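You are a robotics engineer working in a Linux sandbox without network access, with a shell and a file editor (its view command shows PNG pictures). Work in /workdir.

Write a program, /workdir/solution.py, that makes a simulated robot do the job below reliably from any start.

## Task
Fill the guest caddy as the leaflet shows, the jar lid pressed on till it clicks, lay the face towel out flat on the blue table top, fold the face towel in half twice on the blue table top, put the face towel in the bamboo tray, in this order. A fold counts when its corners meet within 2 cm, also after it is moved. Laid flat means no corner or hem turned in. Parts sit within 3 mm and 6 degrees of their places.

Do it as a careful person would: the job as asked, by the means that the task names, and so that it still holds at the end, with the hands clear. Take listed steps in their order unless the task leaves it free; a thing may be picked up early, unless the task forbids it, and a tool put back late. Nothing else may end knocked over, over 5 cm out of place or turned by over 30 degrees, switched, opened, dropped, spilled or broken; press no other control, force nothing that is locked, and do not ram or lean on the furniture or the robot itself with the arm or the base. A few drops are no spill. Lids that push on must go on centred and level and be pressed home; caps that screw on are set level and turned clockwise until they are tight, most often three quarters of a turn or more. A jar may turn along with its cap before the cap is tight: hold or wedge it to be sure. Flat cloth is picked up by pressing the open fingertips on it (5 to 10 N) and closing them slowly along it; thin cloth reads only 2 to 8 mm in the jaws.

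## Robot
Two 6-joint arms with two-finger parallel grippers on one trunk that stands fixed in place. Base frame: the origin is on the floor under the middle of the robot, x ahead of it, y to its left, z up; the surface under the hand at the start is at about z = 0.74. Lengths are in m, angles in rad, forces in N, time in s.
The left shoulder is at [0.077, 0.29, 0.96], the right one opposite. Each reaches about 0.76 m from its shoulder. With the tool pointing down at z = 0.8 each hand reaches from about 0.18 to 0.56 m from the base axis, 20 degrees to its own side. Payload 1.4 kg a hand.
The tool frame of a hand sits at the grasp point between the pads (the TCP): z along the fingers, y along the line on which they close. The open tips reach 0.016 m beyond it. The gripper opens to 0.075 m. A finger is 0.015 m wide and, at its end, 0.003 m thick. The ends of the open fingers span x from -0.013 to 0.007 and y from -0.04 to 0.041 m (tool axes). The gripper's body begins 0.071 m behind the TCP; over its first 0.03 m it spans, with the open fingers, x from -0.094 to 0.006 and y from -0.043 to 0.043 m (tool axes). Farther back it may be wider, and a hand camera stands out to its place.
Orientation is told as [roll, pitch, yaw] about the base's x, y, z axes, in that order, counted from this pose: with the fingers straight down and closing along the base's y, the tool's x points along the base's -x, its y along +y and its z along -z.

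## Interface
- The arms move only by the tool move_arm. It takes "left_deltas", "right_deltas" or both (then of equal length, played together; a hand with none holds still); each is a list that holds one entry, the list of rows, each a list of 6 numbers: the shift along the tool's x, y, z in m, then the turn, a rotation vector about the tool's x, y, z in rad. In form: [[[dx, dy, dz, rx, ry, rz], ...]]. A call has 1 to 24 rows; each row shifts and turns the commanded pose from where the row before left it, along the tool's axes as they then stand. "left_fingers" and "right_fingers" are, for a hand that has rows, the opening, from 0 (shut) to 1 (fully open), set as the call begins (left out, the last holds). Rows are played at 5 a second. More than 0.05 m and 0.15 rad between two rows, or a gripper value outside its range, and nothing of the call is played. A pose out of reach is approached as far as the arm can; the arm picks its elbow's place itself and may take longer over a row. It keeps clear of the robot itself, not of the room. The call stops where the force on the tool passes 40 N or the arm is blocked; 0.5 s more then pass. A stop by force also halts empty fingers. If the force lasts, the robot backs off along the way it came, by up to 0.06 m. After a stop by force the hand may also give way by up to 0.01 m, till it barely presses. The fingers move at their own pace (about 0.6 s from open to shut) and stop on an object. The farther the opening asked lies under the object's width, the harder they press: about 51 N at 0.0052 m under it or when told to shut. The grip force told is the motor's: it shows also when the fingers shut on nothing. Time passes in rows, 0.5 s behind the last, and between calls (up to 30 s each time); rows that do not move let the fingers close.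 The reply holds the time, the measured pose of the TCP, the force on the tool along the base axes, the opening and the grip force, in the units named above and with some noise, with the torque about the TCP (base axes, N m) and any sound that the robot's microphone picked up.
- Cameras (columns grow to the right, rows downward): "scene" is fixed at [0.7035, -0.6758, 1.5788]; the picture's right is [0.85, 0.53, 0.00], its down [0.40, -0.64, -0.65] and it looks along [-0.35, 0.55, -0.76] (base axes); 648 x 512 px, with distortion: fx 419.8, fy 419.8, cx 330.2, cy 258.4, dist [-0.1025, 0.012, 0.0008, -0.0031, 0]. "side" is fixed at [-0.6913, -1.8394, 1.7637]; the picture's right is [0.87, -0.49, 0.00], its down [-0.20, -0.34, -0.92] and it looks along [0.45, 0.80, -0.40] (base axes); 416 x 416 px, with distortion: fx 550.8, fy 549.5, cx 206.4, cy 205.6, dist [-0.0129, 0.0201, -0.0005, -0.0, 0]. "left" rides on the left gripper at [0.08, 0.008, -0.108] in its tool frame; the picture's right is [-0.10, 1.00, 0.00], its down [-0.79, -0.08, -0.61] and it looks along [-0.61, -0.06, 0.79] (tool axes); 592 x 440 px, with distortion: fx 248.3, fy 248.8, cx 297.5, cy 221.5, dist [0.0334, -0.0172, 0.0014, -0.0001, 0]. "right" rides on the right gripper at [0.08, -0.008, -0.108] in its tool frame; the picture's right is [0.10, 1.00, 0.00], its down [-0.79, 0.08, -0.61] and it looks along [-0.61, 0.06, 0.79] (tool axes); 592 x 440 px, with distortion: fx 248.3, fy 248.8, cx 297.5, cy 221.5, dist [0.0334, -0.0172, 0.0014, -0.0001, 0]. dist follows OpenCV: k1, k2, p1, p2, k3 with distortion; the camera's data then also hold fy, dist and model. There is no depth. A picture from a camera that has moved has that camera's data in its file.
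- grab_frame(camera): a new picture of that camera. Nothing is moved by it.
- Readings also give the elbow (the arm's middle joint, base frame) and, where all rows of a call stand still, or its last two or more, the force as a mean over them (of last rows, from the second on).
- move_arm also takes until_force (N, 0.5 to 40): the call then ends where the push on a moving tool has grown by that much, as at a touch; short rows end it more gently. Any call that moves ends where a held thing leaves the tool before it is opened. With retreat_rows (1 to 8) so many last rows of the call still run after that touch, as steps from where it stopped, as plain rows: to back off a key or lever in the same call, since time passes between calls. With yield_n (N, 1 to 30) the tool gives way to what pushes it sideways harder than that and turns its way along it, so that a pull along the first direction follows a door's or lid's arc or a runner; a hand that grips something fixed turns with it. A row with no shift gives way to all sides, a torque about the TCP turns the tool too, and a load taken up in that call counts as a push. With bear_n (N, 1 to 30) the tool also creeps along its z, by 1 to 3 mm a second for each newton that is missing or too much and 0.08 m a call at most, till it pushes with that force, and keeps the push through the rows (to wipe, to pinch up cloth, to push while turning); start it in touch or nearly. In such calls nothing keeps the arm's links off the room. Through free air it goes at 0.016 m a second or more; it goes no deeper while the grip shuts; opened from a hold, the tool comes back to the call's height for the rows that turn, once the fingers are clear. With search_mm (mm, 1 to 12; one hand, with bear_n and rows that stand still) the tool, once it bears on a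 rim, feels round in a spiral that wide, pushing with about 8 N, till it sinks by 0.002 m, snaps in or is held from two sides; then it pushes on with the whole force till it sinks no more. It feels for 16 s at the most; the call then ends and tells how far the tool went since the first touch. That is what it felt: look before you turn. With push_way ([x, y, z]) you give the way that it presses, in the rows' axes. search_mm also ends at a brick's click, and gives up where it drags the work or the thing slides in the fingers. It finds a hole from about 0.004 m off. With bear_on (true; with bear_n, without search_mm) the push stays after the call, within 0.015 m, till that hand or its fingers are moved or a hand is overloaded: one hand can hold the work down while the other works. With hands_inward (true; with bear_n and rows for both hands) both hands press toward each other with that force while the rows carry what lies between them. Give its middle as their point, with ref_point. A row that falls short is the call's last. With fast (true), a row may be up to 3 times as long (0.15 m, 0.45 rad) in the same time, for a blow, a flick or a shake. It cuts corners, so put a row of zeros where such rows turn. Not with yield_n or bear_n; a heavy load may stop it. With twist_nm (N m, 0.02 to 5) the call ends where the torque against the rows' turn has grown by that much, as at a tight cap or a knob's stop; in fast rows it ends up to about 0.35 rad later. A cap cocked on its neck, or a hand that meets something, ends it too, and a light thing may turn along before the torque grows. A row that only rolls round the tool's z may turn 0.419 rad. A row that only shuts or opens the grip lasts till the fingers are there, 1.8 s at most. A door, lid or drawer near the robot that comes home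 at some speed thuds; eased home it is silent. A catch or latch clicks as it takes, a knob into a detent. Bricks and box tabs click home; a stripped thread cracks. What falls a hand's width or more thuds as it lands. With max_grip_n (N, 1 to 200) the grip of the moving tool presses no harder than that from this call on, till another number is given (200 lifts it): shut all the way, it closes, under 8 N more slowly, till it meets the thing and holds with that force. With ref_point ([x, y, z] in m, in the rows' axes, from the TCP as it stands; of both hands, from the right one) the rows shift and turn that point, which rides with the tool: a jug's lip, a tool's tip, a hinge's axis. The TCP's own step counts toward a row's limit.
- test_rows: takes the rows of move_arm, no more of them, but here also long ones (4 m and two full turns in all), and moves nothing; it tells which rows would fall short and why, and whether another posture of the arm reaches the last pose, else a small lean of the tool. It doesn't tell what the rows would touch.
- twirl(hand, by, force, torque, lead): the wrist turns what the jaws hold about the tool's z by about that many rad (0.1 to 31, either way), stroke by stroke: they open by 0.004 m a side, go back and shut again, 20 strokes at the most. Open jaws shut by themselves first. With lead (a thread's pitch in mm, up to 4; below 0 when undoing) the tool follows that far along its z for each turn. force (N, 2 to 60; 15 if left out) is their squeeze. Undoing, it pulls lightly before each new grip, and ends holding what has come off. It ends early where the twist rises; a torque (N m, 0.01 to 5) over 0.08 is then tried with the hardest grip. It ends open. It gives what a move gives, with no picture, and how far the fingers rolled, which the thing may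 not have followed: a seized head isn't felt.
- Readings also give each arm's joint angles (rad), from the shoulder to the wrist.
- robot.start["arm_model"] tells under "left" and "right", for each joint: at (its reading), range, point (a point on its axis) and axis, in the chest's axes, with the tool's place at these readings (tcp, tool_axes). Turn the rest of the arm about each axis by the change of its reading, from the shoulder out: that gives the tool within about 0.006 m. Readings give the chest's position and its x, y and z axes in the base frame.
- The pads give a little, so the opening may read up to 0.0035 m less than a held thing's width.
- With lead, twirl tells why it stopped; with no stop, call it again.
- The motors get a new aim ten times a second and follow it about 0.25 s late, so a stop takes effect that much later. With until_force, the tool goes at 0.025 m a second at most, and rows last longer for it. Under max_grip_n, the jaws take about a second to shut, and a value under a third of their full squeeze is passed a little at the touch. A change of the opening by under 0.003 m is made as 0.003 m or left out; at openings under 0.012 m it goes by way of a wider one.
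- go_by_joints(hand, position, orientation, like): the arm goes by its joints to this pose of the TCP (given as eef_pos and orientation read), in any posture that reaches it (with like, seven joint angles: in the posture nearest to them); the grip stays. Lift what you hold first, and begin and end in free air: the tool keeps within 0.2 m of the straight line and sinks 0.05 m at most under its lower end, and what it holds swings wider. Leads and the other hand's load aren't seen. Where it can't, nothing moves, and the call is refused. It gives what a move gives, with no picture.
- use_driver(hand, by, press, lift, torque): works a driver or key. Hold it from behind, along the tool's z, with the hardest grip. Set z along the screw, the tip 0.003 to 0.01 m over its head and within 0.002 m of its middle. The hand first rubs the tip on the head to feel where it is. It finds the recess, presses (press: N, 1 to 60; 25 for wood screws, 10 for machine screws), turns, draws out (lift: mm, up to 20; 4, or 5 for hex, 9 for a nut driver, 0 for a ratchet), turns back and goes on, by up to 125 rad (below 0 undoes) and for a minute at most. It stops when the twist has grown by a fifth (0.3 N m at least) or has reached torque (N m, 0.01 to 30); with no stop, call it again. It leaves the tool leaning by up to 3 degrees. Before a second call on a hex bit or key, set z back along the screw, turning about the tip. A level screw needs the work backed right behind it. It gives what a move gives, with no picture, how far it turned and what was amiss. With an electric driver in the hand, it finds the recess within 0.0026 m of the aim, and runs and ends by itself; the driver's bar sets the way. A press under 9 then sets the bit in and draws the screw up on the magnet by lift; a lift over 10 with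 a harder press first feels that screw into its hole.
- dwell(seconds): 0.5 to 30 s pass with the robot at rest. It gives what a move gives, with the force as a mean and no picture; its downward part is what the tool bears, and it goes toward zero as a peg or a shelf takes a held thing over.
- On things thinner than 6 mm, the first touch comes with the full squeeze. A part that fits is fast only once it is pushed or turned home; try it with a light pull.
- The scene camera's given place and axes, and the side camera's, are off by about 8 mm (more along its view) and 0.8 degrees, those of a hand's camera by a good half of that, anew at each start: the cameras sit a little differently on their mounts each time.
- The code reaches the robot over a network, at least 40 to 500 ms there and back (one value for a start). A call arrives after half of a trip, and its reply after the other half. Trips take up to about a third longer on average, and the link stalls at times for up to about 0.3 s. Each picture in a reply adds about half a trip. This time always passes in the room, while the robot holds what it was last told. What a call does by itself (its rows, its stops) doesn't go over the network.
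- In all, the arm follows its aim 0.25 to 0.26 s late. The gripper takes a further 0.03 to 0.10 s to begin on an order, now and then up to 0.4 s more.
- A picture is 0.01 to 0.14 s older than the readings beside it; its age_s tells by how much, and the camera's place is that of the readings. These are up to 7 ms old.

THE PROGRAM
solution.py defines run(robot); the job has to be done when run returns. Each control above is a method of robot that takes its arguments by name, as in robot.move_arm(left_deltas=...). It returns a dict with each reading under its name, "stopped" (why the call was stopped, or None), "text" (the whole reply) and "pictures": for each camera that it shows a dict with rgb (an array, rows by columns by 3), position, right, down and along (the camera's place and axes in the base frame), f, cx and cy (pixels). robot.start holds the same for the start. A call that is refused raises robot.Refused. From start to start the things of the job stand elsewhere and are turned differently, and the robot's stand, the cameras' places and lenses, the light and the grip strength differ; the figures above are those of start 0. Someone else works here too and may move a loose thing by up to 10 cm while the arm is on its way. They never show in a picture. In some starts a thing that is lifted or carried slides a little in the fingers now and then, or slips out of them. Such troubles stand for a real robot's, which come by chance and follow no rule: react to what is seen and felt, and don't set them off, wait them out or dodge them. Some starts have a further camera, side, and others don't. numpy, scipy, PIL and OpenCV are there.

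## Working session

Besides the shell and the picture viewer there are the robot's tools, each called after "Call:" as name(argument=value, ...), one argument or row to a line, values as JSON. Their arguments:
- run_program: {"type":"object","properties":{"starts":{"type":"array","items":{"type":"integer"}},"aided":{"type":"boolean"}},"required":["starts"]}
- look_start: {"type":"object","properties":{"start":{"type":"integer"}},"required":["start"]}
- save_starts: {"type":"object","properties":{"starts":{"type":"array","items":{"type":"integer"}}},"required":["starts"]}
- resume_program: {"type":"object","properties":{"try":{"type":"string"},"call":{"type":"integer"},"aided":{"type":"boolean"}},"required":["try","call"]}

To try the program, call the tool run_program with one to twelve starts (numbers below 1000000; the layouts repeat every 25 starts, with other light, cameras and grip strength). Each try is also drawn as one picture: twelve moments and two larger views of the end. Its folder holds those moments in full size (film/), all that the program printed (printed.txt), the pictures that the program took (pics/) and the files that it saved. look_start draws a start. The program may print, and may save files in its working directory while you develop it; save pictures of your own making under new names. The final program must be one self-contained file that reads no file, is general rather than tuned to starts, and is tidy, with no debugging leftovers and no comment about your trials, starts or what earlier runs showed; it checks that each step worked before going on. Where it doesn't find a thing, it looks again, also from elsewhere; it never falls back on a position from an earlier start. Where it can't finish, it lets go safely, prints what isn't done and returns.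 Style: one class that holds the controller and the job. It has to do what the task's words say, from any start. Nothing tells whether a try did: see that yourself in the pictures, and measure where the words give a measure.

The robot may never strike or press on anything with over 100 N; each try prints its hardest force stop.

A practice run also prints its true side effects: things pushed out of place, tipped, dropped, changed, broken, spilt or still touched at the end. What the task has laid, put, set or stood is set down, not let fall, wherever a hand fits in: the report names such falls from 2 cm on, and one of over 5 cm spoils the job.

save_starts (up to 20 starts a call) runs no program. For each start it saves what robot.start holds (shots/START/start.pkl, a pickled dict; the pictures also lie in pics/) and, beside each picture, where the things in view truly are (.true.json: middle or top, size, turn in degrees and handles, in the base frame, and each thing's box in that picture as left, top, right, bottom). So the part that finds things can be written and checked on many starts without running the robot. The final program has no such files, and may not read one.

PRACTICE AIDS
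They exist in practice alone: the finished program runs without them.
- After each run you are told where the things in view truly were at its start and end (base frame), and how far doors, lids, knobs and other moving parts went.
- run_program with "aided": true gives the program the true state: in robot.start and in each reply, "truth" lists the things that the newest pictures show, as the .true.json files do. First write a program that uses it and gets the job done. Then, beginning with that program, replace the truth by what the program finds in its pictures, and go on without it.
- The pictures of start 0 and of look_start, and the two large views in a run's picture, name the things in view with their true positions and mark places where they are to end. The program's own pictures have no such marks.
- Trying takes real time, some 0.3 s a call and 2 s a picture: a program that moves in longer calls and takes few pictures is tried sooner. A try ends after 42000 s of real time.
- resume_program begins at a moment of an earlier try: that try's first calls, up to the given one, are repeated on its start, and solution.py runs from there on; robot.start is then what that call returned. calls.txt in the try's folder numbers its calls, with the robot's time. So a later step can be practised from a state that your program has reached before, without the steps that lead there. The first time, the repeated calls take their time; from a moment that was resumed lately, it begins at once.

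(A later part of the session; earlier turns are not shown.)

```bash
cd /workdir; cat dev/rs2.py; grep -c "lean / 2" solution.py; tail -12 solution.py
```

```text
# rs.py RUN CALL exp.py 'VAR=...' : builds solution.py that goes on from the state saved just before look CALL+1
from lib import *
import base64,zlib,os
r,n,exp=sys.argv[1:4]; n=int(n); D=pickle.load(open(next(f for f in [f'/workdir/runs/{r}/log.pkl']+sorted(glob.glob('/workdir/runs/*_start'+r.split('start')[1]+'/log.pkl'))[::-1] if os.path.exists(f)),'rb')); S=states(r)
st=pickle.loads(S[n+1]); st['arms']=D.get('arms') or GuestCaddyJob(Fake(D['start'])).arms
src=''.join(open(f).read() for f in sorted(glob.glob('/workdir/src/*.py'))+['/workdir/dev/'+x for x in ('harness.py','spy.py','xw.py')])
src+=f'''
import base64, zlib
{sys.argv[4] if len(sys.argv)>4 else ''}
def resumed(robot):
    J = GuestCaddyJob.__new__(GuestCaddyJob); vars(J).update(pickle.loads(zlib.decompress(base64.b64decode({base64.b64encode(zlib.compress(pickle.dumps(st)))!r}))))
    J.robot = robot; _T[1] = {n}; robot.calls += [('none', {{}}, {{}})] * {n}; EXTRA.update(arms=J.arms); return J
'''+open('/workdir/dev/'+exp).read()
compile(src,'x','exec'); open('/workdir/solution.py','w').write(src)
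2
    return J

import base64, zlib
DO='''log(J.lay_soap_flat())'''
def resumed(robot):
    J = GuestCaddyJob.__new__(GuestCaddyJob); vars(J).update(pickle.loads(zlib.decompress(base64.b64decode(b'eJzNvXk8Ve33Pk6Ep1EDSQPNpbmkiXubiRIqDTQcHCHzTJEhUR1TRFEylUISlYT7EJUoJRpMleZoII0q/Y7h0vN4P72f5/P6/F7f79cfdS7nnL3Xfe17r3vda11r8xY88HEnX+ePZ8RUjiDLwtoxovOVFdvMKYIjbuNsbec+a7OJrQN7lrWzlZMFy8GB5R7BGbDZgW1ia+Po5OBs4hQRHsHp2/nJCI6wjWnXR8IjtPn8I1T4jSMCIvQjpmrzawv5R5gLc/qaOrnbsTu+0sdsUcSewK53BTj88hE6OjpaP3k/nf9o8zlFGO9RmdPkNX2V4mrK3MhkouYyN5hNjzcFZpUJKMZlTG9LWlDBdSmsG8KX/YPZMravlhOtYSJ4X+P0dbDYau4UYS5k/keHFeb9/2zDMN5RIyZ+Cjil8oDrUC41W14zjRFvijYzUfjGyBSdIC6LPjL7ZCtPvr79halaGxNmH1XE7TiqM0eIZepgweMlJIIj4Mja2sGUucDvT5J+T3OS5ZX53JQM8ZP9rOUZTymzr7PktnO59UunJs6xZ5Kqn6698XYCd65Ngq+Sy5rOk5hL/P54H7LmC9QdWM0MvWl4RWihCcPvVJdi3WzHNTOIe+C2RIvha1arzBJfylyvHjUqL16b6TJawOqfLbVffWfUORlrJuDjj3KL4RxGVmXS6rGndzEBQ3dOKl/ky6ieszqv1rKTWZHCsgi7uIP5J0trMt7fezfTmpF76us0UpvD2OjO8pwg4MvMPqr0WWKEL/NVzF7Q5up2pu/kbXUW1Lvb0j+sWI5Omx3ZbJt/snf7yvyj9GgD9/Y1YYevQ48wwpX5l1rffWNekriULwc+MJ4Trz4XsfzKyBY0/PEg/f4/Mlud6no7JfExY1hoFfmloJbxf6JR1f6sldELd9quvb+VaX673Tha5AuzefONaPsXpd3TQdCazbL5m0k2p/Ooyt78fHxXloZ8kzDexQ0+ve34sortDDEff81piBf3ckDG94JFmcyMDzHEtmkHd3QNVRzjksV9Lyk08FugCkPOltzXi1jD3d6c+Fxj0xruFcP91Uv/mM+d6ett7ullxn0y0XXC/holbsplkrIwwof5JJ4TtneSGVfeQb1IsUyOu6NmjcnJqR7M20xzrTnJq5n5xod94gdN4O6uDlmpHBnM+DvMfmWc5sot8Sq1U01fw93VbvxCKUOXqxe38bnuR1euewmVn3lrF/PwZrFZprUi98S6G1ytAg7j4LZ9u+RET+403VMP7kmpcv35VDWqJU2Z+O9rbr0TMWWorEkhX6QRc8Ramv1spB3jslPJsMR8A1cnaq00o2LKXbKp0IcveCdTKnWvUWOcCVfOMFLk/IPt3Ffjj447qmPJmDsvu8l/1Yc5U8TMThDfxtyTajzN0rBkimvsi35oynHNLjTnqwU9ZqJz3nyOtixhtrD5r3omr2eiLHLpo9mPmCkLCwwuCT7gnrv25ENmzKYubyDkaOfAZpn+3ZXSnrO781rxafLxvdg6UmZ8H1FGZPDjUzHZRXRq1fYHX/ZcJB8ExqjMi7lMXq+qnahyIYZkjBJsOe99m2jK9A+02RRGbpaRBoF3PuTxoQc7TtvHEO9sxbXjx8eSu/ay+7Rdwmj0k7n6ri/SaYabvtXEzANUufDG0PGrz9GmhyJq+gsLqHnGgsTn9vvoHKngn0WLw4jO9Rtbo33DiJWJu8kbl2cke8fICdvnfSQ7+g1Obfc+RB++vptoP0uYq/hw2zZh8TJ6O7l8+ZHRoty+1W58f6wWZcpT+VP2pxWSsYF7X3DUq0i15IuS5Khg2u/iQ8Wyswnk5DMTp7UibqRRdNCdutpA2uj36fbwRku6oixD6eVdLkk0W6opM+AszYhnNyidPkryCtmMyO7j9OrDtseTHByodlqKZ3p8AFUnflM9H9mR+e/8KpVfv6fUsEWoT1wzEbqcunKQcgs9+HCXzrTBN8mT5JaB4nZP6PNLFgasnQO4E6aUftnb+J0eCDvRcGhrJZ384PHO6E8iXPD+sc7/dnZFK7loKbt97atGKpGzdF2zRSkVPXepgF7fR8/ZfX0gF15I03PNa0UkvIn0AFm3chpA7oZHDDpqH0muO6815BgFkLH7Pzyr+hRN1IW/SxpVJNMr86r7eegHUonzr4jU8HSyYdH2wecvxhG5oJB7issPk4zoVp9NZYHUpGSvPrs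Pm46MDSmJCLhMjattxmd8SKasaa2LtX6WEyf70CV7FibQkvWTfLU2elLpvDtbrwjuoAIZRg5p+4PJ7cW5bjpP9YmFpM+lzQV7yMBVl2Ikhi6n9lPOXm7+Pp2ujQ91rruvSrSGj7r0KlGdtJnRYp2EVcTmVdjwmxkK1PuYxrm1gpOpehn7hYmaIm0Wt5gwNlWJGkgdfz2ovUlBJsXzht/opXROY71Y3l5BqjhplJe+uiy5f75fsFOWCXGxvS7VWGJH2aWOS07uiCDtl/Y0fP8YRi8sIyMkLZPoISndjOHNvnR3u7fDiO/BtOTLJY1B6070zHfwrtp2yfPyis9k7Lxa1Vrh57QqVmK8Tehxsth896fBnmcI7xY/u7fVhz6N2mg6mhNJ9XQ0piYfjqNBH7b20Tt/gK4c9GKl0fco2qAzRXJJTjIpvzNyY5hTBpFM+PTMY/BuOjn+XaNN2SHCJz7gSkvdUXpd/J3YVfn9RGvlYMX+TX5E/o5LjkHhDbJ3p4dWLrOfXB+wXkC0fxJ5NS7h2I2gZLq7np26eUYIiXMPXmQrlEMyDv5kfIpz6Y+nxQu2bzWjBboV+4Rk/EgJe9p48tWEyFUMv/3lmzJ9oND+jP/6Yiq346zSviHC9ITspF0nRI1p8XvLopCtbHoome26fMM2UpPyPbnfdUsasXVKo1SpFRGL3CZ72VqRzM1MLh57S5dw39f2ZQKnkqeXDY5Mlj5ClKdbVZn6HyZXymaFz/c6Qgx8hU9/nH6GZK6KbZHfvoVITFQPr3U5Sce4PgnjdzlIpPO+iI+ycCbilYMkC/TTKfwM5jt4H+O1tSRF4D0xNNHyna8fRpJ3+n1MaCgic0JF42dqhdKDCWvfzBSOJsoXmShrmf2E9n9QGTDCjz5fWBR7IjmLGH9SeXb0bhDRi/tunLo/jlJZQVFT31tU9Whiu8nMTBocbxNSFBVFFqU5rzrMmBLy5M5plYn+xGOZ9/CRO1wp35PP4U4708ku/btvLJpvULfF+aJKl4+TAQe1l7XJ7qCrTwyfklx2nu59OPzNe7Vs0jxPJ+zowLXEf9nI0NQXkbQwK7bav78RfVZjkrlurTYR4I+prZVcTE821SmkOWnTVRHcBk70avJ1nPPSquXbyLB8/qCgT5Y0ylLloLigLfGa29IkEWRCA/L7bMktUaIT390Yr/BJke7zdHcVWj+BprCroor5jtC0vAEhlRcDabqu6NQlygepvPyiFdpLz1BZh+CKgDsBpCr52c+iWWmkQnNAhtWLCDrRu/ZpZt9AcjtjgvEeeqbHv8PPYL6Dd068hoNIXB2RXnyJc5hzh6jrBmQeqN5Ov4ydtykpOpqOvvNqhtnjRJpQufJUv1HxNMKhSq1y1R6qy+U+fy0ZR27MDqgTM6gmCVlklCL3EN1hvzb2YMoNkjkyi8tnb0YnhV42an2UQXIHSK48dMWRGPGdn/J6+j7yYIfBmuxNGbR96YSxwQciiW7cj80SyvZkUZJ+6gMxQ3L3xxgzwQ3xRFxW6pubRRzPTw57uuSOGd05I0RE4os/NQ0P07jMkSe2IQV5ExYspBv4RLZuWDCRtu145xpV1pfoxpxbNMVSkkyVFt95xoZF58vN3GghK09UbefO6ztqId2c9vJJW8haYnmD5bxwPT91GazitXi0IrmyKGiZwov+NFd2YFyajz8xL1ylN/dBIDmswT8up+8uYi6qHt0+ZzmJPWJi054eTg46Hq+JHu9M1JRNrWer7SEG+9K87n4LJe3OIc++fg/sWVfh3+FnMN/Bu9eT5M1fWwWYcHWfRaLP/Qjf0Zmfp353p+MvsMqumOvRknwFKdtDs4jRrLOhU4b70tSJn4+IKCTSvadOH/zcWEku3HgqY2edQovHPDE+GMTHCPU7MU1ucDxNrjuv6sM7/+PFqj/75e0nFyX9voiGxxK+Muml6aG5pDbr5DA7VhAtT571cR0nlcgbLh6mVxpMDrdXnRq1MYusGnZ09Hy7c/T2Bvknk1d507r1s4b12R1Dzw2RLtM+aUykNg7LyW9UpI983efUKajRPhOjWUO0F9Oj6k7xq+5sobusy6WDZE3oj9mGe8UvGROOTbr8yFoN2hT7yXlxsxOxlL/wY8TJQeR15kHrq2abiNw2cxtHCWHqcWiGsb1PJLn4fXb2Pf9o8sHtdFvzg0NkTpt7c/1jb8rv0Zz2824G2SAfuCM59wzZJcrqs75fIpnMlf008XAaiXwy8LXIy8yeeAbrKvw7/AzmO3gfZvbYVnVIIXmzpD1RwsWAjA7fJvttYCDd0n5WZaFPBC2ufDNq4p5DpI3Kq/3QyCDfngnEnqvaS1M/3x7ebBNKdhue7GvhwKHjW8x1HVgsqntWX8v3w2qqK5mrHbVAn05849L/1g1X2vr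04DrWC09y4/YuTw/uAmqTMi7Rrt2YnN75MP+QrAodc/+NX8T2DdTG23/IwygTsvDqLKGYD8No+drvYhMPqZMt/XwXyn4SpU6v5dPIqeb8P2QWH9jSLEZ2MNEyH/uK8fzV9GmcPwRI0TyJx99fSRHDe1+uVfoLEJvLZy2E5IWob7/q2FW6IuSZAvNSxrlEQWEvuyDqdZVCo/RtwV2N9/MlBl2+8XHpFLpug9nlPnZaVMIucab9HmXqaVC91eGAKTVmnX+pMN+S9vFtc7s905u2Tl58yfTNYPrgxVPj5MxZhC9xnbLzYsOeOBLxDNZV+Hf4Gcx38G4qZ5xvEFJOzvtVvbXxTabZ437msCJj6P2n1bs1LXhxz96xKXNdI3jr6tFZez/up8M9zKVa5WNo2qYj1/PrOdTkTt8lx1iWpDy1dV9ZjilVN7LRZD9YR569qSg4/0OZuE23O6EkupPMqvV89maPEZEoOLfohaoF2TFLPrCwZBCNyXO0L1HzoOpifBEDv7mRk++fu0gETSDnX18dRZJ0idxkz1gq0p+c33M151p4X1K8I79eLlKEREo1D3iW1a5gbHx1mHyUOD2+OuCek7o40Q/af80z4Fu+R/5bpaWTpIlR6eYNQa6i9HbD6yyx+ZX5xTt28oWu+5R/T+raxcamI/nFJwtZNfqb6K7nnyOXFG2gdP4IxY16htQu4lKqnoYLFey3cnmKowC9G5OUvu65PYkMdFraVLKWbshYRw4MIvTY6iWJaySMe+J3xJGIZ7Cuwr/Dz2C+g/dL2/O/bFpeSi7sNAodvySFxo7anfQ1JJHe7esoNCntDEkS/DGtNSGeSt9sjSo7H0lHbBOtC198lN4S1/KXr2ORt5lNR7l5dnR4HMu0NWwl8Upa+eWS6zbK2V0ub24RSrZmREQ6LjEj+WMWOCqYupLbo4/uXdx/CX049YDR7Hof6mW374KquC+JqYgomZQpThJ0+08N3WFEgoL2GX7LECXO/UZuu+zJT17aMXK+/FJk0RzhwCt7Jcn4C5nB+sNG00sxnzbIZ4sTCfMHy44ovleQV8iq0EkaTQb0q/zWvKM5f7C8yj7+2ov5o1yVdm9Y/iq/37HMSLlht/PTZm5/OLnSmMYaL7ES32NKNQZemXd2pgnd73Jx/K5ZflSqrbxB8qIhrdn92ct8mB15GS6wKYgxpJE3I3QsTGWoTglL5sV1u559E+J3xJGIZ7Cuwr/Dz2C+g/dZ+x7VjSm5Tjb5Gflf7+9L6q0EB6YsziQ2Bz+3HpmTSHcMD3ZNi3UjH/Y8O9wyL57ueG5h8XTrWrqDb53ljIEO9PCCvWdOemlSsaGjLD2+7KSN2cZbnq0MJXWZq3ZH26ykV1KaIl/dciUbF43/fEFdk/oZfDVTlXOlMseHK2/S9yCcK57J+RME6B79BVLND1eTA0U1V4K+85Fvnhs0TcUq8i8oC10cWiRNBqx4daXxuzQxXTBh783pAtR9/BOXlpRBVD9pnvCpPX2I1oUDXtGSbQpXxj4sEF9dqfDBbILj0cE+CseykjfPkb2Rb6DdMtZ4z8N8CdF4p6sSa+itQfJZs5JMqLf20Zy4lg1U+cxb14PLvKjZ57QZQ+otqaXNTLHKwx5EMfKi2pu36vT2s/zX7ZtHkg3HixJjixx69qvYNyF+RxyJeAbrKvw7/AzmO3i/vWgLK4MWksuyrsOFssLozlH25pd2hRC59hhPJfVz9E3bqPlXBUPJxJYVF9y1/cmAzc9vltgYkuQyh0v+u52JTJ6bmFxhMHn8x5qPl+utaUqJZ9Tdpl1Ea8+F/dVfWTTl8aehPwvXkPahO/TdZ26n422Uc/z5HIjcHAenOZmLSb/J4e19BhqQbPno4zm1A8mD+7L04KfRJGK+ZUDNYFHab8nT4oiB0jT4SZvDsAAZarVAkX9ItDJREpa7s2XZz/xIq3Fu5cIzyMedjob9k3nrbIyZcvm40wqyO5Nm7JBtyx+ez92q49qkoO5nHlAUbEKt2qpkPh2fS75UVHpsOm5AdaXC1k56YE4Nq65kDx3uTG5PWdiyJSWY7s/eNY7ym9JNX4eMbR67ito1PZleGmbZkyfAfhX7JsTviCMRz2BdhX+Hn8F8B+9k8npRw8r7JK5ilcfUt0lEMGyRxYvgAMp6VDM+y+s4iUjOuVu+y4y4/Jy2ObDMhnxpr0lbX7GKyL+qD65W3Ev6FB6ILX8ZQ6dnHslOU3GhioqRfcXjd9JPIfel5JtXE+UfxiHLIn1IkvqNz7WXdtG9jVuz5xiMJ6FblJ7tT7Cgiy/b+vdLmEQKlxx5sqlfg0Jc0SXJBxfm0pPT9/S9yJpFl0/arjn7SqECP6M392uZGl027NqUvMYJNOA6/92VNQPIoxCJPBulafSJ7CRtwaSm/Nh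RSSkaCz7la42d1F9J4p0C++kGRXPe+rnlc9jUBwfYxNSz5uitPFPSpmXFN/B8AFmewzdNWGEncZH68GHY5gQixBJ+VFyuT07NP2p6a7wqTUtx5fM/6tiTn0GeAPtV7JsQvyOORDyDdRX+HX4G8x28f61Yy5k1oJYUlIWvEg6UJEtqW7aa3L1FltkNmvv0tROdLxMRXOZ0hlSMvb7GWGcbaaK7DiSreZDdH3IG17RkUOGNi6ed+RFJHk0f8FNidRhxiLtrcfOAGckomJY1cWMqWb4ocRn/hFQqm+0b6XbChMbLjjG6PNibmujElkYHTCNm+QGhPwwIHTGhoWD7wSlUaUZ99qklgqRgs91Eq9HSRFTdJG3K2fX0/rADtj7J2mRf4SXPZ6tU6cLIccNXG+uTT0GF72fOEyQ+GZeeXhReSIhw/LJh8cJUsOr5/b1KoeTc59bWpFe6JCX1ltqSn0FEdPhbURfVlUTxUPgg3y37SP7D24PrzkWQx6ckGc/XEWQGkzPPq30XaYzdpdR3TRRBXgz5GeQJsF/FvgnxO+JIxDNYV+Hf4Wcw38H7Mo57ytNZN8mVk5JiU7MPEDfLEYnM0CgqO2VMnJ24I11sNfyUoNQB6mHhs/r9sNPUUHqc/av5kZTcuqZlHbOP/JFUWWK8Koh8V2LVh3xZSq/E1T2PGhVDZnC+SwiePET17xiYc+2n0CAjQ83RLXPJxCHv4+dVTKX6bcf4V76bQbdNsBEct7RFIatGaPg2nbHkkfvbV/lPxxNt8dkLlu+XoZZvqt6eHidPtgkbDCwapUbtTUO5foNlqJd5+sARucOJ6oaKUM9Z/ahm/4KrW9fVKEQWWw9aNs+bTF4qmpCf60dVit1nHv/oTuKuPBJKer2A1LAqHvXbt5w8vaxatyMulAyxtU0ecojnb7/N5hudtI0qG6m0fzUPIshHIi+G/AzyBNivYt+E+B1xJOIZrKvw7/AzmO/g3V3r/sRZa/iZDVWCF8cfjaKs2oXbLh24RawSN4ceW2JP2LO1tVeNcqPahRJ3crftp0YC+86w3x4iO6+sXrlpoy8VfvNj2oc0P6I+4anTgZ2HyaKapaUqF+NpTPhdToGYFfW6OEwhTzGIOlnFBTua6RH95X+Yn3r7Jn9Ty0blh40q1Jx7pnb0QVUaHZe5ZUbqKiqZPoyjaCBLdI9sF/D7qUlyad7qMBtZ2rAlrPFlkxkJ/XpugmPTe4WyDXuLrhfrEjp94wvJ1u8KP4+t1d2V6Uk8Zi/aZqN6lMgqca+kyewmzxWPT9De5ENGS8RWBz6JIwWl41RXH3aku/Z4rxG770sWHXY1uK8US8YXtfUnWiyCPDDykciLIT+DPAH2q9g3IX5HHIl4Busq/Dv8DOY7ePcyPWT3VmkPeXJLVXPmbiv66aTnNO4aUyJ7Z73p2pkzSRjfUoe78c40w1d1d7yGMylabtsyad4aMjEu95xSlBqN1smq1O3Hoa8jr6wKXckh0s9+amu3zSWq+Y2yb91WEU5lUewCKTGyuqFJ0SFkBAlOGsj5fpM3j98clNuoIELGlxVudZo/mmp+knMakShOdPyW6Er4TaDBEee81YUmExMpH4NjddLU23AgI7j3Tf7sedLvnyj9yN/yQdj3Vp+bCr7bC96ZNdrSPJPrrqY/NGi56l3bW2+saemy6z6Gox3oKe/8gHQnPXrTb0rC0/6a1OPUtXCri3Z0tpeCsdH9BVTmfuN2kT2yBPl35IGRj0ReDPkZ5AmwX8W+CfE74kjEM1hX4d/hZzDfwfuIB0+C0h2SyYXL75dWNW8heeYKYyessSIb1m4qvbpbk4o3nBC9L29Bdsl8W1HR4kDa1o6QK722jZg/kB3+JGIfSTi6uf2eQiidJ9I6WDZkDf10TLd+/iN76jAi7fvElXLktUlc2/4SYbrQJ1dMZsskOidKf9KwhRNp8aZkn+cnFtO5DZp1OxkR8lNUaPHTTHkie2/LJd3B0lSzWf0kS02XvHVabnZtXauC0SzXL4avFhDdrA2TrtlGKSgaNnhe07QhnKVyTUkS28kDpTGcmvGOJO1kvb3w21GU+9ZtJ43bTT5VyZ18GbWdzPJ4Xfsx0pVYGYu+G3XSj2Qa8Utq9vPuqXsg/448MPKRyIshP4M8Afar2DchfkcciXgG6yr8O/wM5jt4Hzn0g6T2/gNk6MuyrXzrnMn+mmG3Pd2dSVTeSJGFXyJIK30UtuLCVurxelyYn9p8YmpzwcDxhQ0p3zxZ5d47W+qr55Bl1SxOpQMmvdHWUqKea4S056Q35zuvytt8Wf9j/t0YNYNzDwSpwrKpLkEr+GlgzP6lIc59SOROI/fBhI8+e2EoU9XcqnBwnObp+AwBajd5Z2bdiyGEyXqa66hzUOGiYJ85YinvFbS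NWw+vr4vOV4z3ZCVJ6RGZb6eU5iSvJ3NX3PmZuUmPcGOn3hZbxCbbo2xsS67NJ0YjGj3b5prQQ+ni3Hu56oSzRv9U/dmFZFjwwnEeOqYU9SbUPZB/Rx4Y+UjkxZCfQZ4A+1XsmxC/I45EPIN1Ff4dfgbzHbw37BSqLDjymBxNDT5hrHudTHWNvfX2rDvd7W88aP38p3SygcAfKx7y9sUWX/YbSj0g149oTD74uZ4+Frv33k1KlaoFpg5xcvcjdVOUh2ioO9HjMytvzVtnTDN9DJq33d1G+UZ/2Cirakbnec+JbNznRZT9Cz1Gua+gQpLX5umcsiPmYsvFJ98JoPN+Llpw57sL+SQV9/lL+0rCjJRdqu85nhjMGXe7uGQJ4Z/PFjWbVEhGvHgw0n/2dfKpMOea5woueb1MrvUy3wNiue7QmU0TcumuM3tmets+pcrzwzd8nxlHpk9X8p0ZlkGP2X4wvn71KUWdD/Um1D2Qf0ceGPlI5MWQn0GeAPtV7JsQvyOORDyDdRX+HX4G8x28z9X+Ljr91kuy3E14arI7h+ZVfhkxLv8dFbmRsinxTiw5U9O2ecu0j3TTpEMzfwh/IK2N7grPaRgJ0zpksHrBGjrH+mb+QocdREI2a+jy8iBiq3fC3neKOfUbwDc1f50/NXjD5j+9L4xay5bnaLWlkoLG6y/eCofTaxfvpyoM2U3WlK83d1u0l6gM/9z45PJqetUrcLF9kRtZ9nTaU9sJm8jhorf7Fu+rplo+zmVX7z0hbyQF+BuVq2jbObOiNMlzxDGpbLGRTj6ZcTHZN/rue9oss36n5r7H1F2DOXM/4Cr5uif+q2XwO4r6Kup8qDeh7oH8O/LAyEciL4b8DPIE2K9i34T4HXEk4hmsq/Dv8DOY7+B9EFs2vVGBS2yOBE3Vn3GQLjcxL3ZwXkUqbziKsh+Gk4wd93aaxIXTF26zvQ/QhbR884SXKQouRFGltfHc/Hlk6qAd/Y5GTKMT9Z6bDFWVJKdat0goa08jCyrtP7c3jKSml13a/HU1acGZ9CXzr6iRavZEpwi75fTdH3POXB2qQd49175WqzaaNy+Wr5x7QZqcefdVZ8uU7wr9Asdedp/rQdIHsF5MlPElHiPFz77m7Xfpyh0HiydFkbo9dQ/d19rRDTc9LupNPETlzSelGEZtIelRfmtVzU1pRf8FqpqhsT11bdRXUedDvQl1D+TfkQdGPhJ5MeRnkCfAfhX7JsTviCMRz2BdhX+Hn8F8B++l+gmjA+YOZXx8lE1j9l+idlONF4xYNJQ5Lbblj/BzotxXIodX9t16m8xp8perfPmeLPgcdErAo5Am1Jw7OVNxGdl9d5XYnLlZ1FZUess+p/M0XVPR7OnEEvJYb/EJ/sBCsmDcK33Vn9l0fBRzyMmilF5v4HcMYaeTXI8LUpY0mqhXj1q+XfwkjTmbULo2l7cP2cxaOaf+AzGYt0+RffoLHe/+6KDzqhZybvZAwx+PqmhI0MKtVmMfEqWmfp9ybwgzS0/vTthU2k4mHdwodNr1Frl6s/3qY+H+DPQEqGujvoo6H+pNqHsg/448MPKRyIshP4M8Afar2DchfkcciXgG6yr8O/wM5jt4Fxi0wHaRpgjjUnv5ypiLfNwRS8JlxqU9oLX789L32F6l85YEOBldbKDbgrUScv3yqLmhw5d9CwvpK7UFxkZhabRJy7tmmJovPbXn3cszXplk8qjVuqEWZ0jfA3msC9MLSf6PW7c8jt2iVgV8hy4MTCcPFwa4v3fIJqlfXOunnTpOqtT615f6hZFz4rVZN/xr6cagj34Zr0/R7yvF7E+b1BNJK/sUN51EIj6Wr2SE1CWy9ezT1cXcMnJOrC1r9aoSsqI2NvX41At0uFrBqk+C1QQ6DugJUNdGfRV1PtSbUPdA/h15YOQjkRdDfgZ5AuxXsW9C/I44EvEM1lX4d/gZzHfwbm74R67xtkVMhEbfSXfHyXETSuYOHamUTyPixr2sbq8k96IXKl4tTSY5a2rmf5y3nuytuL1/cu5FknryMjd130XiwGSlTs3OpO6+Q+o/PwyiizYdeaAUdJJQE405KW2BtOaW0vnNwwrIhB2RXpul1MiN6PEFBaGRdH1fjuPLHwl0VHTocOVIEea+mgF/uGQb1ZFXcmrOFWPsJvddNvPJazL6cfuJeYEvyM0zxi/EzEWZD23DGit+DGDCW64LH/e/TwQ82Ls5W0QZ6Geg44CeAHVt1FdR50O9CXUP5N+RB0Y+Enkx5GeQJ8B+FfsmxO+IIxHPYF2Ff4efwXwH7+3Rewy2H5djZkZfDrvZUk2knTJujMupJJ/Vbs84NyybhFqPn+c8K4EMzD5SzbEvohk3U6/aCV2hyvoBt+QbYqhtVqjUyukZ9L70SEmhjGu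UlSDzaolmLn1zKUHVUOUKPVI4QclhUhpdJzOqKGFxDHWNylH5GXmS8Bef5zcQEeSeD6sIcb7xlVwKO7UvoFKcm/XzUsuI96/p7Ktx7QJFjfTCbuuRAnGi3EOn1Pu+DhzI3fXNQK9P30qaM17ObcOWIVzolqCfgY4DegLUtVFfRZ0P9SbUPZB/Rx4Y+UjkxZCfQZ4A+1XsmxC/I45EPIN1Ff4dfgbzHbz/WNvWL0OjiQiOmCamdOMV0VLdIB75eR0xbJ5/OPeVPd3442iy3iwXInlWOcVJxI3c3BbYz85iH41dPFImVcmX8vX9JJT/+Dk9bWyXOKqiggZFHBaxr71PtSZvVbjfnxdvJdTJLF7PpaXBp1aMrYoh1f3OB+5qPkQeFo5w3pmUSCRuG1jcMr1A7ewHR98dEkLDVPwMXj9OpVddLzYa6F2iGRcPRAQ/O0uzlo2svnY9gs58d4Gd+7aQQi8G3RL0M9BxQE+Aujbqq6jzod6Eugfy78gDIx+JvBjyM8gTYL+KfRPid8SRiGewrsK/w89gvoP3WEH5vBWOA5kJ+lZXUqZk0aXhfl41rUfJ0ctR1089SKfLxib+fHE9iz6zP7T02MwSIvGOb9Y6TgqtGXjCTDDtCZ2fFfpHU0UpnSQ5pS62iI9b/lysUbXcnVzYvPzdx6oqanElzZsOiyeNdy2mFH/NJmtH5bocca2iV4rnV+5Ny6bPDYPu+LQcpIpZbZqq+3j7qQwa/8euO7RN9JDQuI/JdNT82Uqlu8/SiBqfDCFSTKHTg14MuiXoZ6DjgJ4AdW3UV1HnQ70JdQ/k35EHRj4SeTHkZ5AnwH4V+ybE74gjEc9gXYV/h5/BfAfvgT+Fj5XlFBB90davdzdqE/a+hWYXGgxIme/rjYZJuvTmgxOr1roEEUuRxBMhpSfIuoJjQU99XOj+K2uDhGX20kkunhuHc3dSzven7f2GapI0vkUtnz6NpHXrCgTkpWaRKrlW/oaVMaR4mcfyAutEEjSvrujUigg6olnom1iONU1dqDElyCCEzL63/URDZBjRCRq0brbJAfpZZeTSqGJXspITJXFRK7ZHHwmdHvRi0C1BPwMdB/QEqGujvoo6H+pNqHsg/448MPKRyIshP4M8Afar2DchfkcciXgG6yr8O/wM5jt4f++Y1LTgRAkJD9ziaqeVSZ+PX++QMe4EjR+4otF35j46XXV89LUgS2rqds/4u8lWumPs2UeqKer0s0x/xuiuFS0+vdrS9ZMJzW5+ZrHg8SK6LOXDD4ewMXTli8BV++t30UHPjhieXeJAY665V6/8dpjK63w4paDlTrVOu52KjrKjYfyy01ylEukqDc3STL0YKnmUnZt+zpLqS3/UbLlzmEKXCn0kdHrQi0G3BP0MdBzQE6Cujfoq6nyoN6Hugfw78sDIRyIvhvwM8gTYr2LfhPgdcSTiGayr8O/wM5jv4P1VTNNYFcNSMihDSW/NopP0YV9+2cpRwZRVO/FuP2pK8mYcTRtZGUh/nra2H77Yjzhtr6eE5UerR+b3kc03oyoBk/0ejdhCL1buuZWYNI5+K2rN0Tm6lXqv0WOeseOJr+rDJD6LCGKcrxXSYmJHsyMeKb+a6E5HCslFftd2p+JVqzi1CWbUys7T21zNmexYNkbp2ScLCj0wdKnQR0KnB70YdEvQz0DHAT0B6tqor6LOh3oT6h7IvyMPjHwk8mLIzyBPgP0q9k2I3xFHIp7Bugr/Dj+D+Q7e1zPbzeK3lpNvI37yVRj60+cmZXPXBfiT5NjyhI/q/vTpG5HyKTN8iOFIdefktzto36h403rLdTTI9IXA97ubqEJAwJUDKy7lmxgJVBv2X0VDNy47LX8hiVRXXxgw7OkRcvrw4e3ptwzoo8xUUb3BDvT4bisXTsge0iBm6cq4OpA3RQe2rvvoQbzp6uC571cR6LChB4YuFfpI6PSgF4NuCfoZ6DigJ0BdG/VV1PlQb0LdA/l35IGRj0ReDPkZ5AmwX8W+CfE74kjEM1hX4d/hZzDfwbuQ+BbFE6SMqL0QG7oq2J9MuXFMRchlF31sFs/38Zg3TcwcWBBS6kzsS7QnN61ZQyaXOJvdG2BHJfIDL1/3W0fWGj2v0xM+So1fZcvZD0mnt1pY6oVlG8nD7Jlt1knexOLb0fYFnqH0Vp3KkpIkUxL78WuuyzlPUiP7+sT1Qf708HeJOKcfTj36d+iwoQeGLhX6SOj0oBeDbgn6Geg4oCdAXRv1VdT5UG9C3QP5d+SBkY9EXgz5GeQJsF/FvgnxO+JIxDNYV+Hf4Wcw38G7SJ/IR5tm1BPReNaEQyVBRDX3pFRjTSjZ8OnZudFvnMgL04VDffquoWprdazGnDQhGksHzb0+Rp+OMKmca13gSyv81y3NiT1Fa6r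yXpSFhpGdL4+X5H7l0J0SeYdeaPtR30DOiqGNBfSM0sPzL1JjifLCjREsnV102dHDhfUyOT19B9C/Q4cNPTB0qdBHQqcHvRh0S9DPQMcBPQHq2qivos6HehPqHsi/Iw+MfCTyYsjPIE+A/Sr2TYjfEUcinsG6Cv8OP4P5Dt6Nzki8jV/2igQ/YNW7exSRysOl2XIi9USzzviHn0QQVa6N0yY/CshNX45cMH84DXYyqk9rDqByW6WP2dicoc0v/Pt9bE4h05fPLA6duoecSr+XrjwzkuQ9Vu5Tu+0sCVn/fdyBMRnk4Kjxn1+2HSRqKRV6++R4/rO73wN9B9C/Q4cNPTB0qdBHQqcHvRh0S9DPQMcBPQHq2qivos6HehPqHsi/Iw+MfCTyYsjPIE+A/Sr2TYjfEUcinsG6Cv8OP4P5Dt7XmTcsmhvxkNwZO1i0wfA0WWG+LHXWtxQarrY6LnpENDn0SuvzOsMkmup7QUbrRzptkjqjd7k8jjh4qlm/18ukm2tOR39LCaaDnW/JDitzoudbEmPc+sfRYXyOatXXkujp6KbZw+33E7X+PieidqdR9Nmg3wN9B9C/Q4cNPTB0qdBHQqcHvRh0S9DPQMcBPQHq2qivos6HehPqHsi/Iw+MfCTyYsjPIE+A/Sr2TYjfEUcinsG6Cv8OP4P5Dt4rEjeIaH3gY/asKHYPkvYnw4/sTYqWqiD6c48Xvr8fRte+keh/Ze4uYjTk2s+MpggqEK+SMbUtkcjK59lvOr6LvB56wYsvKoHo1mosDV2fTMTZknIOfZJJwvHvU6X9jhMPsSML+padIuhvQp8N+j3QdwD9O3TY0ANDlwp9JHR60ItBtwT9DHQc0BOgro36Kup8qDeh7oH8O/LAyEciL4b8DPIE2K9i34T4HXEk4hmsq/Dv8DOY7+BdUKqof4tZOCnbLnJyfcZiurKtOHiiug0JldPQe96oSfybfwaO2udA+/h4TRg04zCpa5LOG5q8ljhs9Hcp+KBLcn7Ev3V0ciCfPQ+5xOttJ1bifBWihS50TfD+OQ06/gR9ZehvQp8N+j3QdwD9O3TY0ANDlwp9JHR60ItBtwT9DHQc0BOgro36Kup8qDeh7oH8O/LAyEciL4b8DPIE2K9i34T4HXEk4hmsq/Dv8DOY7+CdhDXOdXyXSjisStUNunbUdlvq87KXXvSYY4j8iNWqxGDHGw+WkCfJzlGXj+y3htiaibde19hDNsRo3jOV3kNkElcEJVl7EeMqo7G2mwLJunqjIa1jQgn6+dBXhv4m9Nmg3wN9B9C/Q4cNPTB0qdBHQqcHvRh0S9DPQMcBPQHq2qivos6HehPqHsi/Iw+MfCTyYsjPIE+A/Sr2TYjfEUcinsG6Cv8OP4P5Dt6dpGO/ZT+OJAmTxYsez1xKFtVvEprQbEyHuojPeW+5j0iU1iwT3NKX6of+CBo9dA5VnLE3TVfRnr6Xyy37eMKU2o3hz9tQyaZLntTPWBdsSNFHiX4+9JWhvwl9Nuj3QN8B9O/QYUMPDF0q9JHQ6UEvBt0S9DPQcUBPgLo26quo86HehLoH8u/IAyMfibwY8jPIE2C/in0T4nfEkYhnsK7Cv8PPYL6DdweFwHkVC9+SWet99rvF1dEfWsL8wcOeEka08M7erFtE8OlmdfOFpWRAoPuiStVWckY+o+XUwBYiv5BotT/jkm0LnxmLjGwl6F9FHyX6+dBXhv4m9Nmg3wN9B9C/Q4cNPTB0qdBHQqcHvRh0S9DPQMcBPQHq2qivos6HehPqHsi/Iw+MfCTyYsjPIE+A/Sr2TYjfEUcinsG6Cv8OP4P5Dt4jfd9L3s9rIqu87PVmh9fy7Np6NuR1Lhl5N/p9XUUOKW5P9R9a3UzVw7LKrR2fU4MhR1YHupeRNN2a3HNVrRR9w+hfRR8l+vnQV4b+JvTZoN8DfQfQv0OHDT0wdKnQR0KnB70YdEvQz0DHAT0B6tqor6LOh3oT6h7IvyMPjHwk8mLIzyBPgP0q9k2I3xFHIp7Bugr/Dj+D+Q7ex42RW9R49wv5aDlFfevWcvLxhOHZgLnlpOmE0vHCqBbyLfWzWfbJt+QSVyB8+qDTpHy+lKbw/PcE/droG0b/Kvoo0c+HvjL0N6HPBv0e6DuA/h06bOiBoUuFPhI6vR69WLduCfoZ6DigJ0BdG/VV1PlQb0LdA/l35IGRj0ReDPkZ5AmwX8W+CfE74kjEM1hX4d/hZzDfwfvnTzfuPFOuJ2vq+izTP3yMbhM/9FA19BZ9VbRkUn7mdfLphqlr7pF4muA2QWaxdxVFnzz6tdE3jP5V9FGinw99ZehvQp8N+j3QdwD9O3TY0ANDlwp9JHR60ItBtwT9DHQc0BOgro36Kup8qDeh7oH8O/LAyEciL4b8DPIE2K9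i34T4HXEk4hmsq/Dv8DOY7+CdL+79CfWbdWQcpz1U6dBTModv9KEg4bskgj8ss97qLimNnXJyv/cTgucToE8e/droG0b/Kvoo0c+HvjL0N6HPBv0e6DuA/h06bOiBoUuFPhI6PejFoFuCfgY6DugJUNdGfRV1PtSbUPdA/h15YOQjkRdDfgZ5AuxXsW9C/I44EvEM1lX4d/gZzHfwPuxd8fIst8HMk11yDzUCfpCEz+0VCz5VkS+7rLlyWX8weC4Enk+APnn0a6NvGP2r6KNEPx/6ytDfhD4b9Hug7wD6d+iwoQeGLhX6SOj0oBeDbgn6Geg4oCdAXRv1VdT5UG9C3QP5d+SBkY9EXgz5GeQJsF/FvgnxO+JIxDNYV+Hf4Wcw38G7ymWPkSyxL+Rido30HP7LRO+5o+7DhT8JnseB50Lg+QTok0e/NvqG0b+KPkr086GvDP1N6LNBvwf6DqB/hw4bemDoUqGPhE4PejHolqCfgY4DegLUtVFfRZ0P9SbUPZB/Rx4Y+UjkxZCfQZ4A+1XsmxC/I45EPIN1Ff4dfgbzHbyvbfYfls+9Sy6uDfr86M1tgueg4HkceC4Enk+APnn0a6NvGP2r6KNEPx/6ytDf1NNn093vgb4D6N+hw4YeGLpU6COh04NeDLol6Geg44CeAHVt1FdR50O9CXUP5N+RB0Y+Enkx5GeQJ8B+FfsmxO+IIxHPYF2Ff4efwXwH7zmvzm9TWDCo61lBwiYsa7YDy/F3T6AS6HpilESuUILrPN2zzLg4e6PUC15MufqU8Hc3crueNPWf39IW6HzOkIqm8Q/Nj/eKL3DJe/H60Op3TJHQhDHe2nO4o5b2GUlnv+JurynJ0YzL4g6TT68Si3zCtVDcH5zt9YRrmtY02H5ROveep9QZJZ1XncbyDvk3z7SChROEy0N3mp1lFiRS5b5JnlydqgUJcd7/bKGy1+Dn9gtymFVu6W6z779jMmKH7PK8Np2r6LtSZ8zMV9yGo4NT9j7LYqb4HJ+x+eAT7hIB18W1O59wz94r8md/TGeyk+d771gOC505fZ1Yxlbs/8anKKePmeyvR8GZD/+7B8ENCI6XUGlynqjCd2GOyu+e59VxNE/eZw+/HqZikiGmsiZwvErXs7oGmFnYbGU7OHY9Xiyk0xiJUI6Qkznv913PvOtrwjI1dY/gGexux3aM4AxeZWFtZ8XW4U0IRzuWSccz66bpd36S3+5vniUF3ns/oipdo8FjePqLruklyHLjHfq/0R/9uNb6x893TOrgcSM8k9dz+bp/ujGD9/n+609z1yPVeCd06ngYn3lwl+XmYb+3u/cjtP5st/nB/2ayqs2Etd95Jq02mV16JmZTj8ndmMH7/9ZkUwtH839l8r33A2ed4lHNUmyZYGlczBgMmpl55F2PyTG8gwlYshz+1bEepK9+71Nfz9yaVtvM1+cG8++HD/P/aXj/ZvgcQd78/Lsnlf3OTHy967GHjh0PaowwF+QIOZqwrHgjD++6uxb997tLRYR3BLsW/pdMxG7epzpos7Iw/Ve0aV6d/VSN/x6T+GhbcO3D2/+XaDO/8u8t/DNj5jfMb5rf7hx+aEH8657hCxnbOjnxnNa/YYBfJnx2klEN83XG9cefnNL/B/fN/ykGelv4GwbiZD4//zUBrJ23/qvh6x6N+jaU9YjJXnpsY5Nj9f+DE6C3hb8Z/pz9Jxp7hi/oaMuy+1fjD1Qqu39vbB2j4Dbl66nY/8kN4GE/18fB6C1zszxZauiiqp7L0o0ZvP+/HX9vCyct2z9x2f4q5s/jX91sp7+3pOfyO3MEzdlWpryx8zwJm+XEc0kbI8zTWRxhR3MLsy7I6WvOZjl0vJrK4YuwZPj5+P7//ofN6d8ZPGw2c7C1cYroMjU/NH3Hil2VXaZyhK3YLDMrtlPPteIIWVuYmnbcu78lxMDVdfP2EY1M9KnnCbvazzNPT07238Fq+heXLEJMj7Kuv2LeRf+47yJ3hglXWSG94eZjpr58YKZ4RSo3vcRousubd4znVvX5IzSTuGkjd45Sr3ncc2n39VnpY1T7qvuxlDxnbcN2iNDAuzzSWVZm/8XwC2P9m/QuxDJj56kPKw27zkh1wLGXexZO3gWxi9Dh9DNnmW625i2iPBTIC2usbJ3M//OoK0z5tft0Pf1SUZyP79NUo5BLH+8zBw91/FzjAut2nrSkB4vcS7RT6He1Bxd87HhxuQe7De+4A4p78Jz5HT9FPfilXscBC3twHO9o9xILenDXGCk3utOOauaRR8cBS3sw7AOGfcCwDxj2AcM+YNgHDPuAYR8w7CP9Ok5Uw3SaPfV6D4a9wLAXGPYCw15g2AsMe4FhLzDsBYa9wLD3caddv+wFhr3AsBcY9gLDXmDYAwx7dndMTf9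axqbDHLsbPRjnB8b5gXF+YJwfGHxM6zxOHXO+c3zlPRjnA8b5gHE+YJwPGOcDxvW4cb3jp45p74iaft7swTg/MM4PjPMD4/zAOD8wzg8MPoFxfYFxfe07z1vPJHa+f6sHw15g2AsMe4FhLzDsBYa9wLAXGPMDGPwB4/oBY/4AY7zAGC8wxivWudA+6BkvMMYLjPECY7zAGC8wxguM8QJjvMAYLzDGB4zxAWN8wBgfMMaX0/n/A6YznNCo6MEYLzDGC4zxAmO8wBgvMMYLjPECY7zAGC8wri8wxg+M8QNj/MAYP3Dv8XfZm8fd2PGf0cMePoDBBzD4AAYfwOADGHwAgw9g8AEMPoDBBzD4AAYfwOADGHwAgw9g8PFXe/O6Q4pHPXwAgw9g8AEMPoDBBzD4AAYfwOADGHwAgw9g8AEMPoDBBzD4AAYfwODjr/bmcfU733jEdC4TTRU9GPwAgx9g8AMMfoDBDzD4AQY/wOAHGPwAgx9g8AMMfoDBDzD4AQY/wODnr/bmcZM6P/eLH2DwAwx+gMEPMPgBBj/A4AcY/ACDH2DwAwx+gMEPMPgBBj/A4AcY/ACDn6548xcfwOADGHwAgw9g8AEMPoDBBzD4AP5rvP2oV7z9qFe8/ahXvP2oV7z9qFe8/ahXvP2oV7z9n3xgvmh28tDQww8w+AEGP8DgBxj8AIMfYPADDH6AwQ8w+AEGP8DgBxj8AIMfYPADDH6Awc9f7c3rZV9OL3uye53/bPf+oYGZ13n+yh4c3OHWQ273YPANDL6BwTcw+AYG38DgGxh8A/91f9XQa3/V0Gt/1dBrf9XQa3/V0Gt/1dBrf9XQa3/V0Gt/1dBr//eL77/al9PLnuxe5z/b63xnuF28/uIfGPwDg39g8A8M/oHBPzD4Bwb/wOAfGPwDg39g8A8M/oHBPzD4Bwb/wOAfGPwDg/+/2pvXy76cXvZk9zr/2V7nO8PtpEHhcQ//wOAfGPwDg39g8A8M/oHBPzD4Bwb/wOAfGPwDg39g8A8M/oHBPzD4Bwb/wOAfGPz/1d68Xvbl9LInu9f5z/Y63xluZ/gY8otfYPALDH6BwS8w+AUGv8DgFxj8AoNfYPALDH6BwS8w+AUGv8DgFxj8AoPfv9qb18u+nF72ZPc6/1lul3v/xScw+AQGn8DgExh8AoNPYPAJDD6BwScw+AQGn8DgExh8AoNPYPAJDD6Bwedf7c3rZV9OD27umo9M52nmP+nhCxh8AYMvYPAFDL6AwRcw+AIGX8DgCxh8AYMfYPADDH6AwQ8w+OlM1fr/Gg8wxgOM8QBjPMAYDzDGA4zxAGM8wLj+wBgfMMYHjPF1Huber+MB4/tdBUgnB4uu4kDX3/Iyc2CzI7T5OcIdf3/Jwqbz75BxhB2dbO3seB/T4Qg5WVizNztGaCiu7hxGNGdAxx+e28xmm222s3XsqC1oMLWLxnhyNb01mNvLZ/tt15qgwTRO0V+9JYXN5oh2ftqWd1IbJ5aTha1N5ze4Fxs00od7NGhwX0oXxxx7slqDqbP0+lo7vgLfcHWw6LDO1sGE3fmNAsGu7aQG09JlhwbztesFm9O/8xvWtta8c3QdPvaCXpP/2AsaDF5wz3p0nHE7u9t8Wzu2TcdoNZgMoaALF68O4Qzp/H2XBqH7vL/S/l1vWtpa2DhJs2y2WrG7B57fel4tvrRQgyk79mTV5/Lqnm9oKAp0jGvVFw3urWdblPYsXK7B/Aha+XCp6QYNpqZjpLeesTn9uqi0MrZ17Tpe4bYcjtfUiTwi41lPP7PbNZhWTwOrD1Lj2JyBnX8w76+83/ZVzPaWtdHg1nxZeDZh/mEN5t2lEKOpH4vYnCFdH+9NPBMMQjK6iedWicyd/MrtTs9XejPPVHcTzn2ES5AD5gd0feVvqd/VxbgGEwHqu4fwi/usGcc83KzGc4Z2vfEb8rvf/Q/2uQ9cSs4uXieqwZzm0To6TeQX+8w3ZsebMHNHDeajeMD0PgO0NJgveR0TbIIGt7jrBW/adDP6i/7s7ivEreId1nhFJY/+A68aMvbEsTmzOi6VdKcNjtIsKytbV2mWtJOzg400y9jW2UnayZwt7WRrazXFUdpD2tas83iKgi0nv72w2qfB/Tq+cxawOYNMzNmOTtK8K2jRc016rObKyD1uGq0yU4N520Uib4Z0fb5Tk8L7bKeVzd0f7/keXrD/crT/+Nxf3/6Pz/FuVp5zcHYy7zhR51+YtGFZs3l+gjcsJ3PpjmozR8iEd50duufFo2UXNy1gPHkTxNyBN5t4s++V0MT62ZI8tgQdLTy6P5XafWf8enEOc1TAneUaoVFgHNd1nQWdLKycIrT5OP3MeGfczHNBmz26jvGi01ek89yKWecP25lnn2UEP+9LIsYsK2vpDgmJZSQ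Pd368/nYH79YazI1BBoIS4c4azMt9Kgd8hCaxLQ/iM8c7psWyi7wXvE845Vn22Me2jOZ9RqNgtXenVZYxPKTNZ3kYX+yx5ZVd4r1+CvZ/suWPjpK0dKc25pcxj6M6J5UGU4z74WXHXJ075U/GpBylHVNZg8m06fy0BhPd9RsYY/A7Y94dyZw5yIB3zC5v8ydjBlrZdsww6W6dxC+DamZ2sqLB7bkgr7rukT8ZFGe8gsfhdw2my4x1Gsz5zlvNGAat5PsHdhq7+P2TQf22OndM5c6y/S9rajscaIEfz5d1OSTeUHjeUvvKiT9Zk9B9GzFpaR2+yl2Diew+epc1igZ/tmbD31jzkjctj1LXP1kjzJsy0h0Sml+m3O30ylt4pnQvTswL3ll5E+dPpiTDh/e86HaoMMVU+h+IeTn1I2/+T/szMWYskw7n4cq2+pM1j7ovAbe4y/Zf84Yj3FWW/uUR7vsN5U0cXQ1uLi7pC96/vKvK7uK4axga3BtdU5b3Nu8/3uuutx/DS5X2jPtKcsfE6n57QOd9rsE9IdphUsqvtzscRudNyptCnYdQ5fS3dbXZ3Nu83x+h8+2G7tuVWzq68/r2fruDXr3XvIW0w8vEHOe93Tm2Pux/GDubF+JYsB071xueiXfGdlwpqV+8DzK2cubx3iFf4LFvF8ER6Pi386DPulyUBpdiNeu+fn+aCq1d8SPvLaPOS9rrXv11nv7GLGtjW1vpTp2fZWnPBe6aCLxlrPPIw39dlV/nuIZYp/vF78/RdXN16SP/5HxCOm3TYEo6h6HPm0Tdq/2vc9zqmBN2SRrMhQ4/6NXW++76vfPpmdJdU5X9uyFH/n7I/2lOzyTsefG/N6dHgvLLlFedB9f8teYzTV2+9E+m1MCCLt+nw+Oqw/6pn2DKWsV/MKW5a5xsZ7YzR5Dl8Jc/3dwjhxF0duyMyKdq83VKWQS1+2oL8dZQD7aD7W/+QPLtPSpznve9r5Gc3sB99kYkue/siwz7qrr0pnvfmYGSbVMu3G9l6icK+RxQ+cooqCYuDTzS0BX+C1lZWFs4/Z2+VahTasI78BaVn4IjpqcIFmiO0ki7PEVEccSgXab84V+4U/wSn95x51Pk049ZlPMwngkNnBamavvr/e7/Gby/ebvZMu8aEcXu7xXg+12G2HWGUn9riECXIaFdG7N0JvXmHYPXsysZzzGLtqpavGH8Ckrj1c5nMRNzvgd8qK3s3sC9ZboSijmMbMLZhV8uVTF8tj6Cl0NamXlr5sicHFbF6NWM2sGaV8+UuNCjkrNbmZkqo5sey91lPkfVhwf4P2DGJr/UnPWzhdlYpy7g1r+KEedoNQrK1jOdp7Vt+a366JfFfH/708zNE1b6JHf9EVekJXNKlHxTj2Dsf/r7dueAd3t5+FCggPXs64+YrznrK6tW2nBnvF07dfJKL2Z+qc9e/ydO3KXDSlam/nzXpWIScDL5nRqaZ7MEjxIePxXM6fPGO6sV6pknx2KKpTPedotdO2La36qheV/XnDxR3bfw5ztuv93T1n+uZ3E9ClgzBdZ4cdeVMMGjZhpzkxSXJz/kmVIbXb3ia40TU/5tw25mmRczIUlySv/XTozLoroOU7ndCin8XfDum8PyWdc99Zdbw/IF75e/vzGGyMnn60c2MI5DHu5ZP/s203d3ms3H0V8ZR3/XnEDbD8z0APHq8s9fGL38BRlrfBs6B2r59u8P+X/0prD8+Bsjet8QuZGhgz3kKrm9bwjlUxYP7Pfe5uKGcDon9q3sbSFjk8if13foLe4Wl5VjxS1bu2+Yu8xqp4lRP0MpV8rk7QZl0spsbFdpe9N0nwma+mYgnZPDHRW7aVqZ6Hum87+rd5l8p3AJQQPK7fya1//ihmAmPT+W4539iGtSO9pIf9mvCf4//T3dLFeZodnE/fKincTy3j9W+n6B69jdXCZshdrwcbbMhrsefcUygxiZQgOT4d2zzLJPn7+jGfeDvE5FmFF7JRPibD9q4KN87uRLu5PXlnbdD5Z//P1Xe+6GEq2FOo2889CkL8P1zppyj50o3fOqzYbZ6/0kZZqSKfeDeLbXWN7dUF+QIbY2Oojh2l/XSVO35Tax3v9hdCCIuSNj8lKs525wdp71/wHH6vry'))))
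    J.robot = robot; _T[1] = 52; robot.calls += [('none', {}, {})] * 52; EXTRA.update(arms=J.arms); return J
def main(robot):
    J = resumed(robot); LIMIT[0] = 100
    exec(DO, globals(), dict(J=J))
    log('PARTS', [n + in_seat(J, n)[1:] for n in SEATS])
run = tapped(main)
```

Call:
resume_program(
  try="081_start822",
  call=52,
  aided=true,
)

```text
start 822: the program ran to its end; ended at 85 s after 2 calls; force stops 0; side effects: none; picture: runs/086_start822/film.png
truly, at the start (base frame, m): tooth mug middle [0.509, 0.397, 0.782], turned -149.0 degrees; balm jar middle [0.465, 0.228, 0.767], turned -82.0 degrees; soap dish middle [0.382, 0.166, 0.753], turned -118.0 degrees; lotion bottle middle [0.409, -0.054, 0.784], turned -62.0 degrees; guest soap middle [0.451, 0.303, 0.751], turned -56.0 degrees; jar lid middle [0.359, 0.295, 0.747], turned 161.0 degrees; face towel middle [0.512, -0.163, 0.761], its own corners [[0.564, -0.047, 0.743], [0.557, -0.204, 0.743], [0.56, -0.257, 0.744], [0.383, -0.108, 0.749]], 33% lying open; blue table top top [0.68, -0.12, 0.74], turned -90.0 degrees; bamboo tray top [0.505, -0.47, 0.745], turned -90.0 degrees
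truly, at the end (base frame, m): tooth mug middle [0.509, 0.397, 0.782], turned -149.0 degrees; balm jar middle [0.466, 0.227, 0.767], turned -82.0 degrees; soap dish middle [0.581, 0.16, 0.761], turned -90.0 degrees; lotion bottle middle [0.409, -0.054, 0.784], turned -62.0 degrees; guest soap middle [0.433, 0.292, 0.758], turned 88.0 degrees; jar lid middle [0.359, 0.295, 0.747], turned 161.0 degrees; face towel middle [0.512, -0.163, 0.761], its own corners [[0.564, -0.047, 0.743], [0.557, -0.204, 0.743], [0.56, -0.257, 0.744], [0.383, -0.108, 0.749]], 33% lying open; blue table top top [0.68, -0.12, 0.74], turned -90.0 degrees; bamboo tray top [0.505, -0.47, 0.745], turned -90.0 degrees; guest caddy middle [0.58, 0.19, 0.751], turned -90.0 degrees; bamboo tray middle [0.505, -0.47, 0.751], turned -90.0 degrees; leaflet middle [0.79, 0.092, 0.873], turned -93.0 degrees
 Trouble("no room to lay the soap flat")
<run_path>.Trouble: no room to lay the soap flat
```

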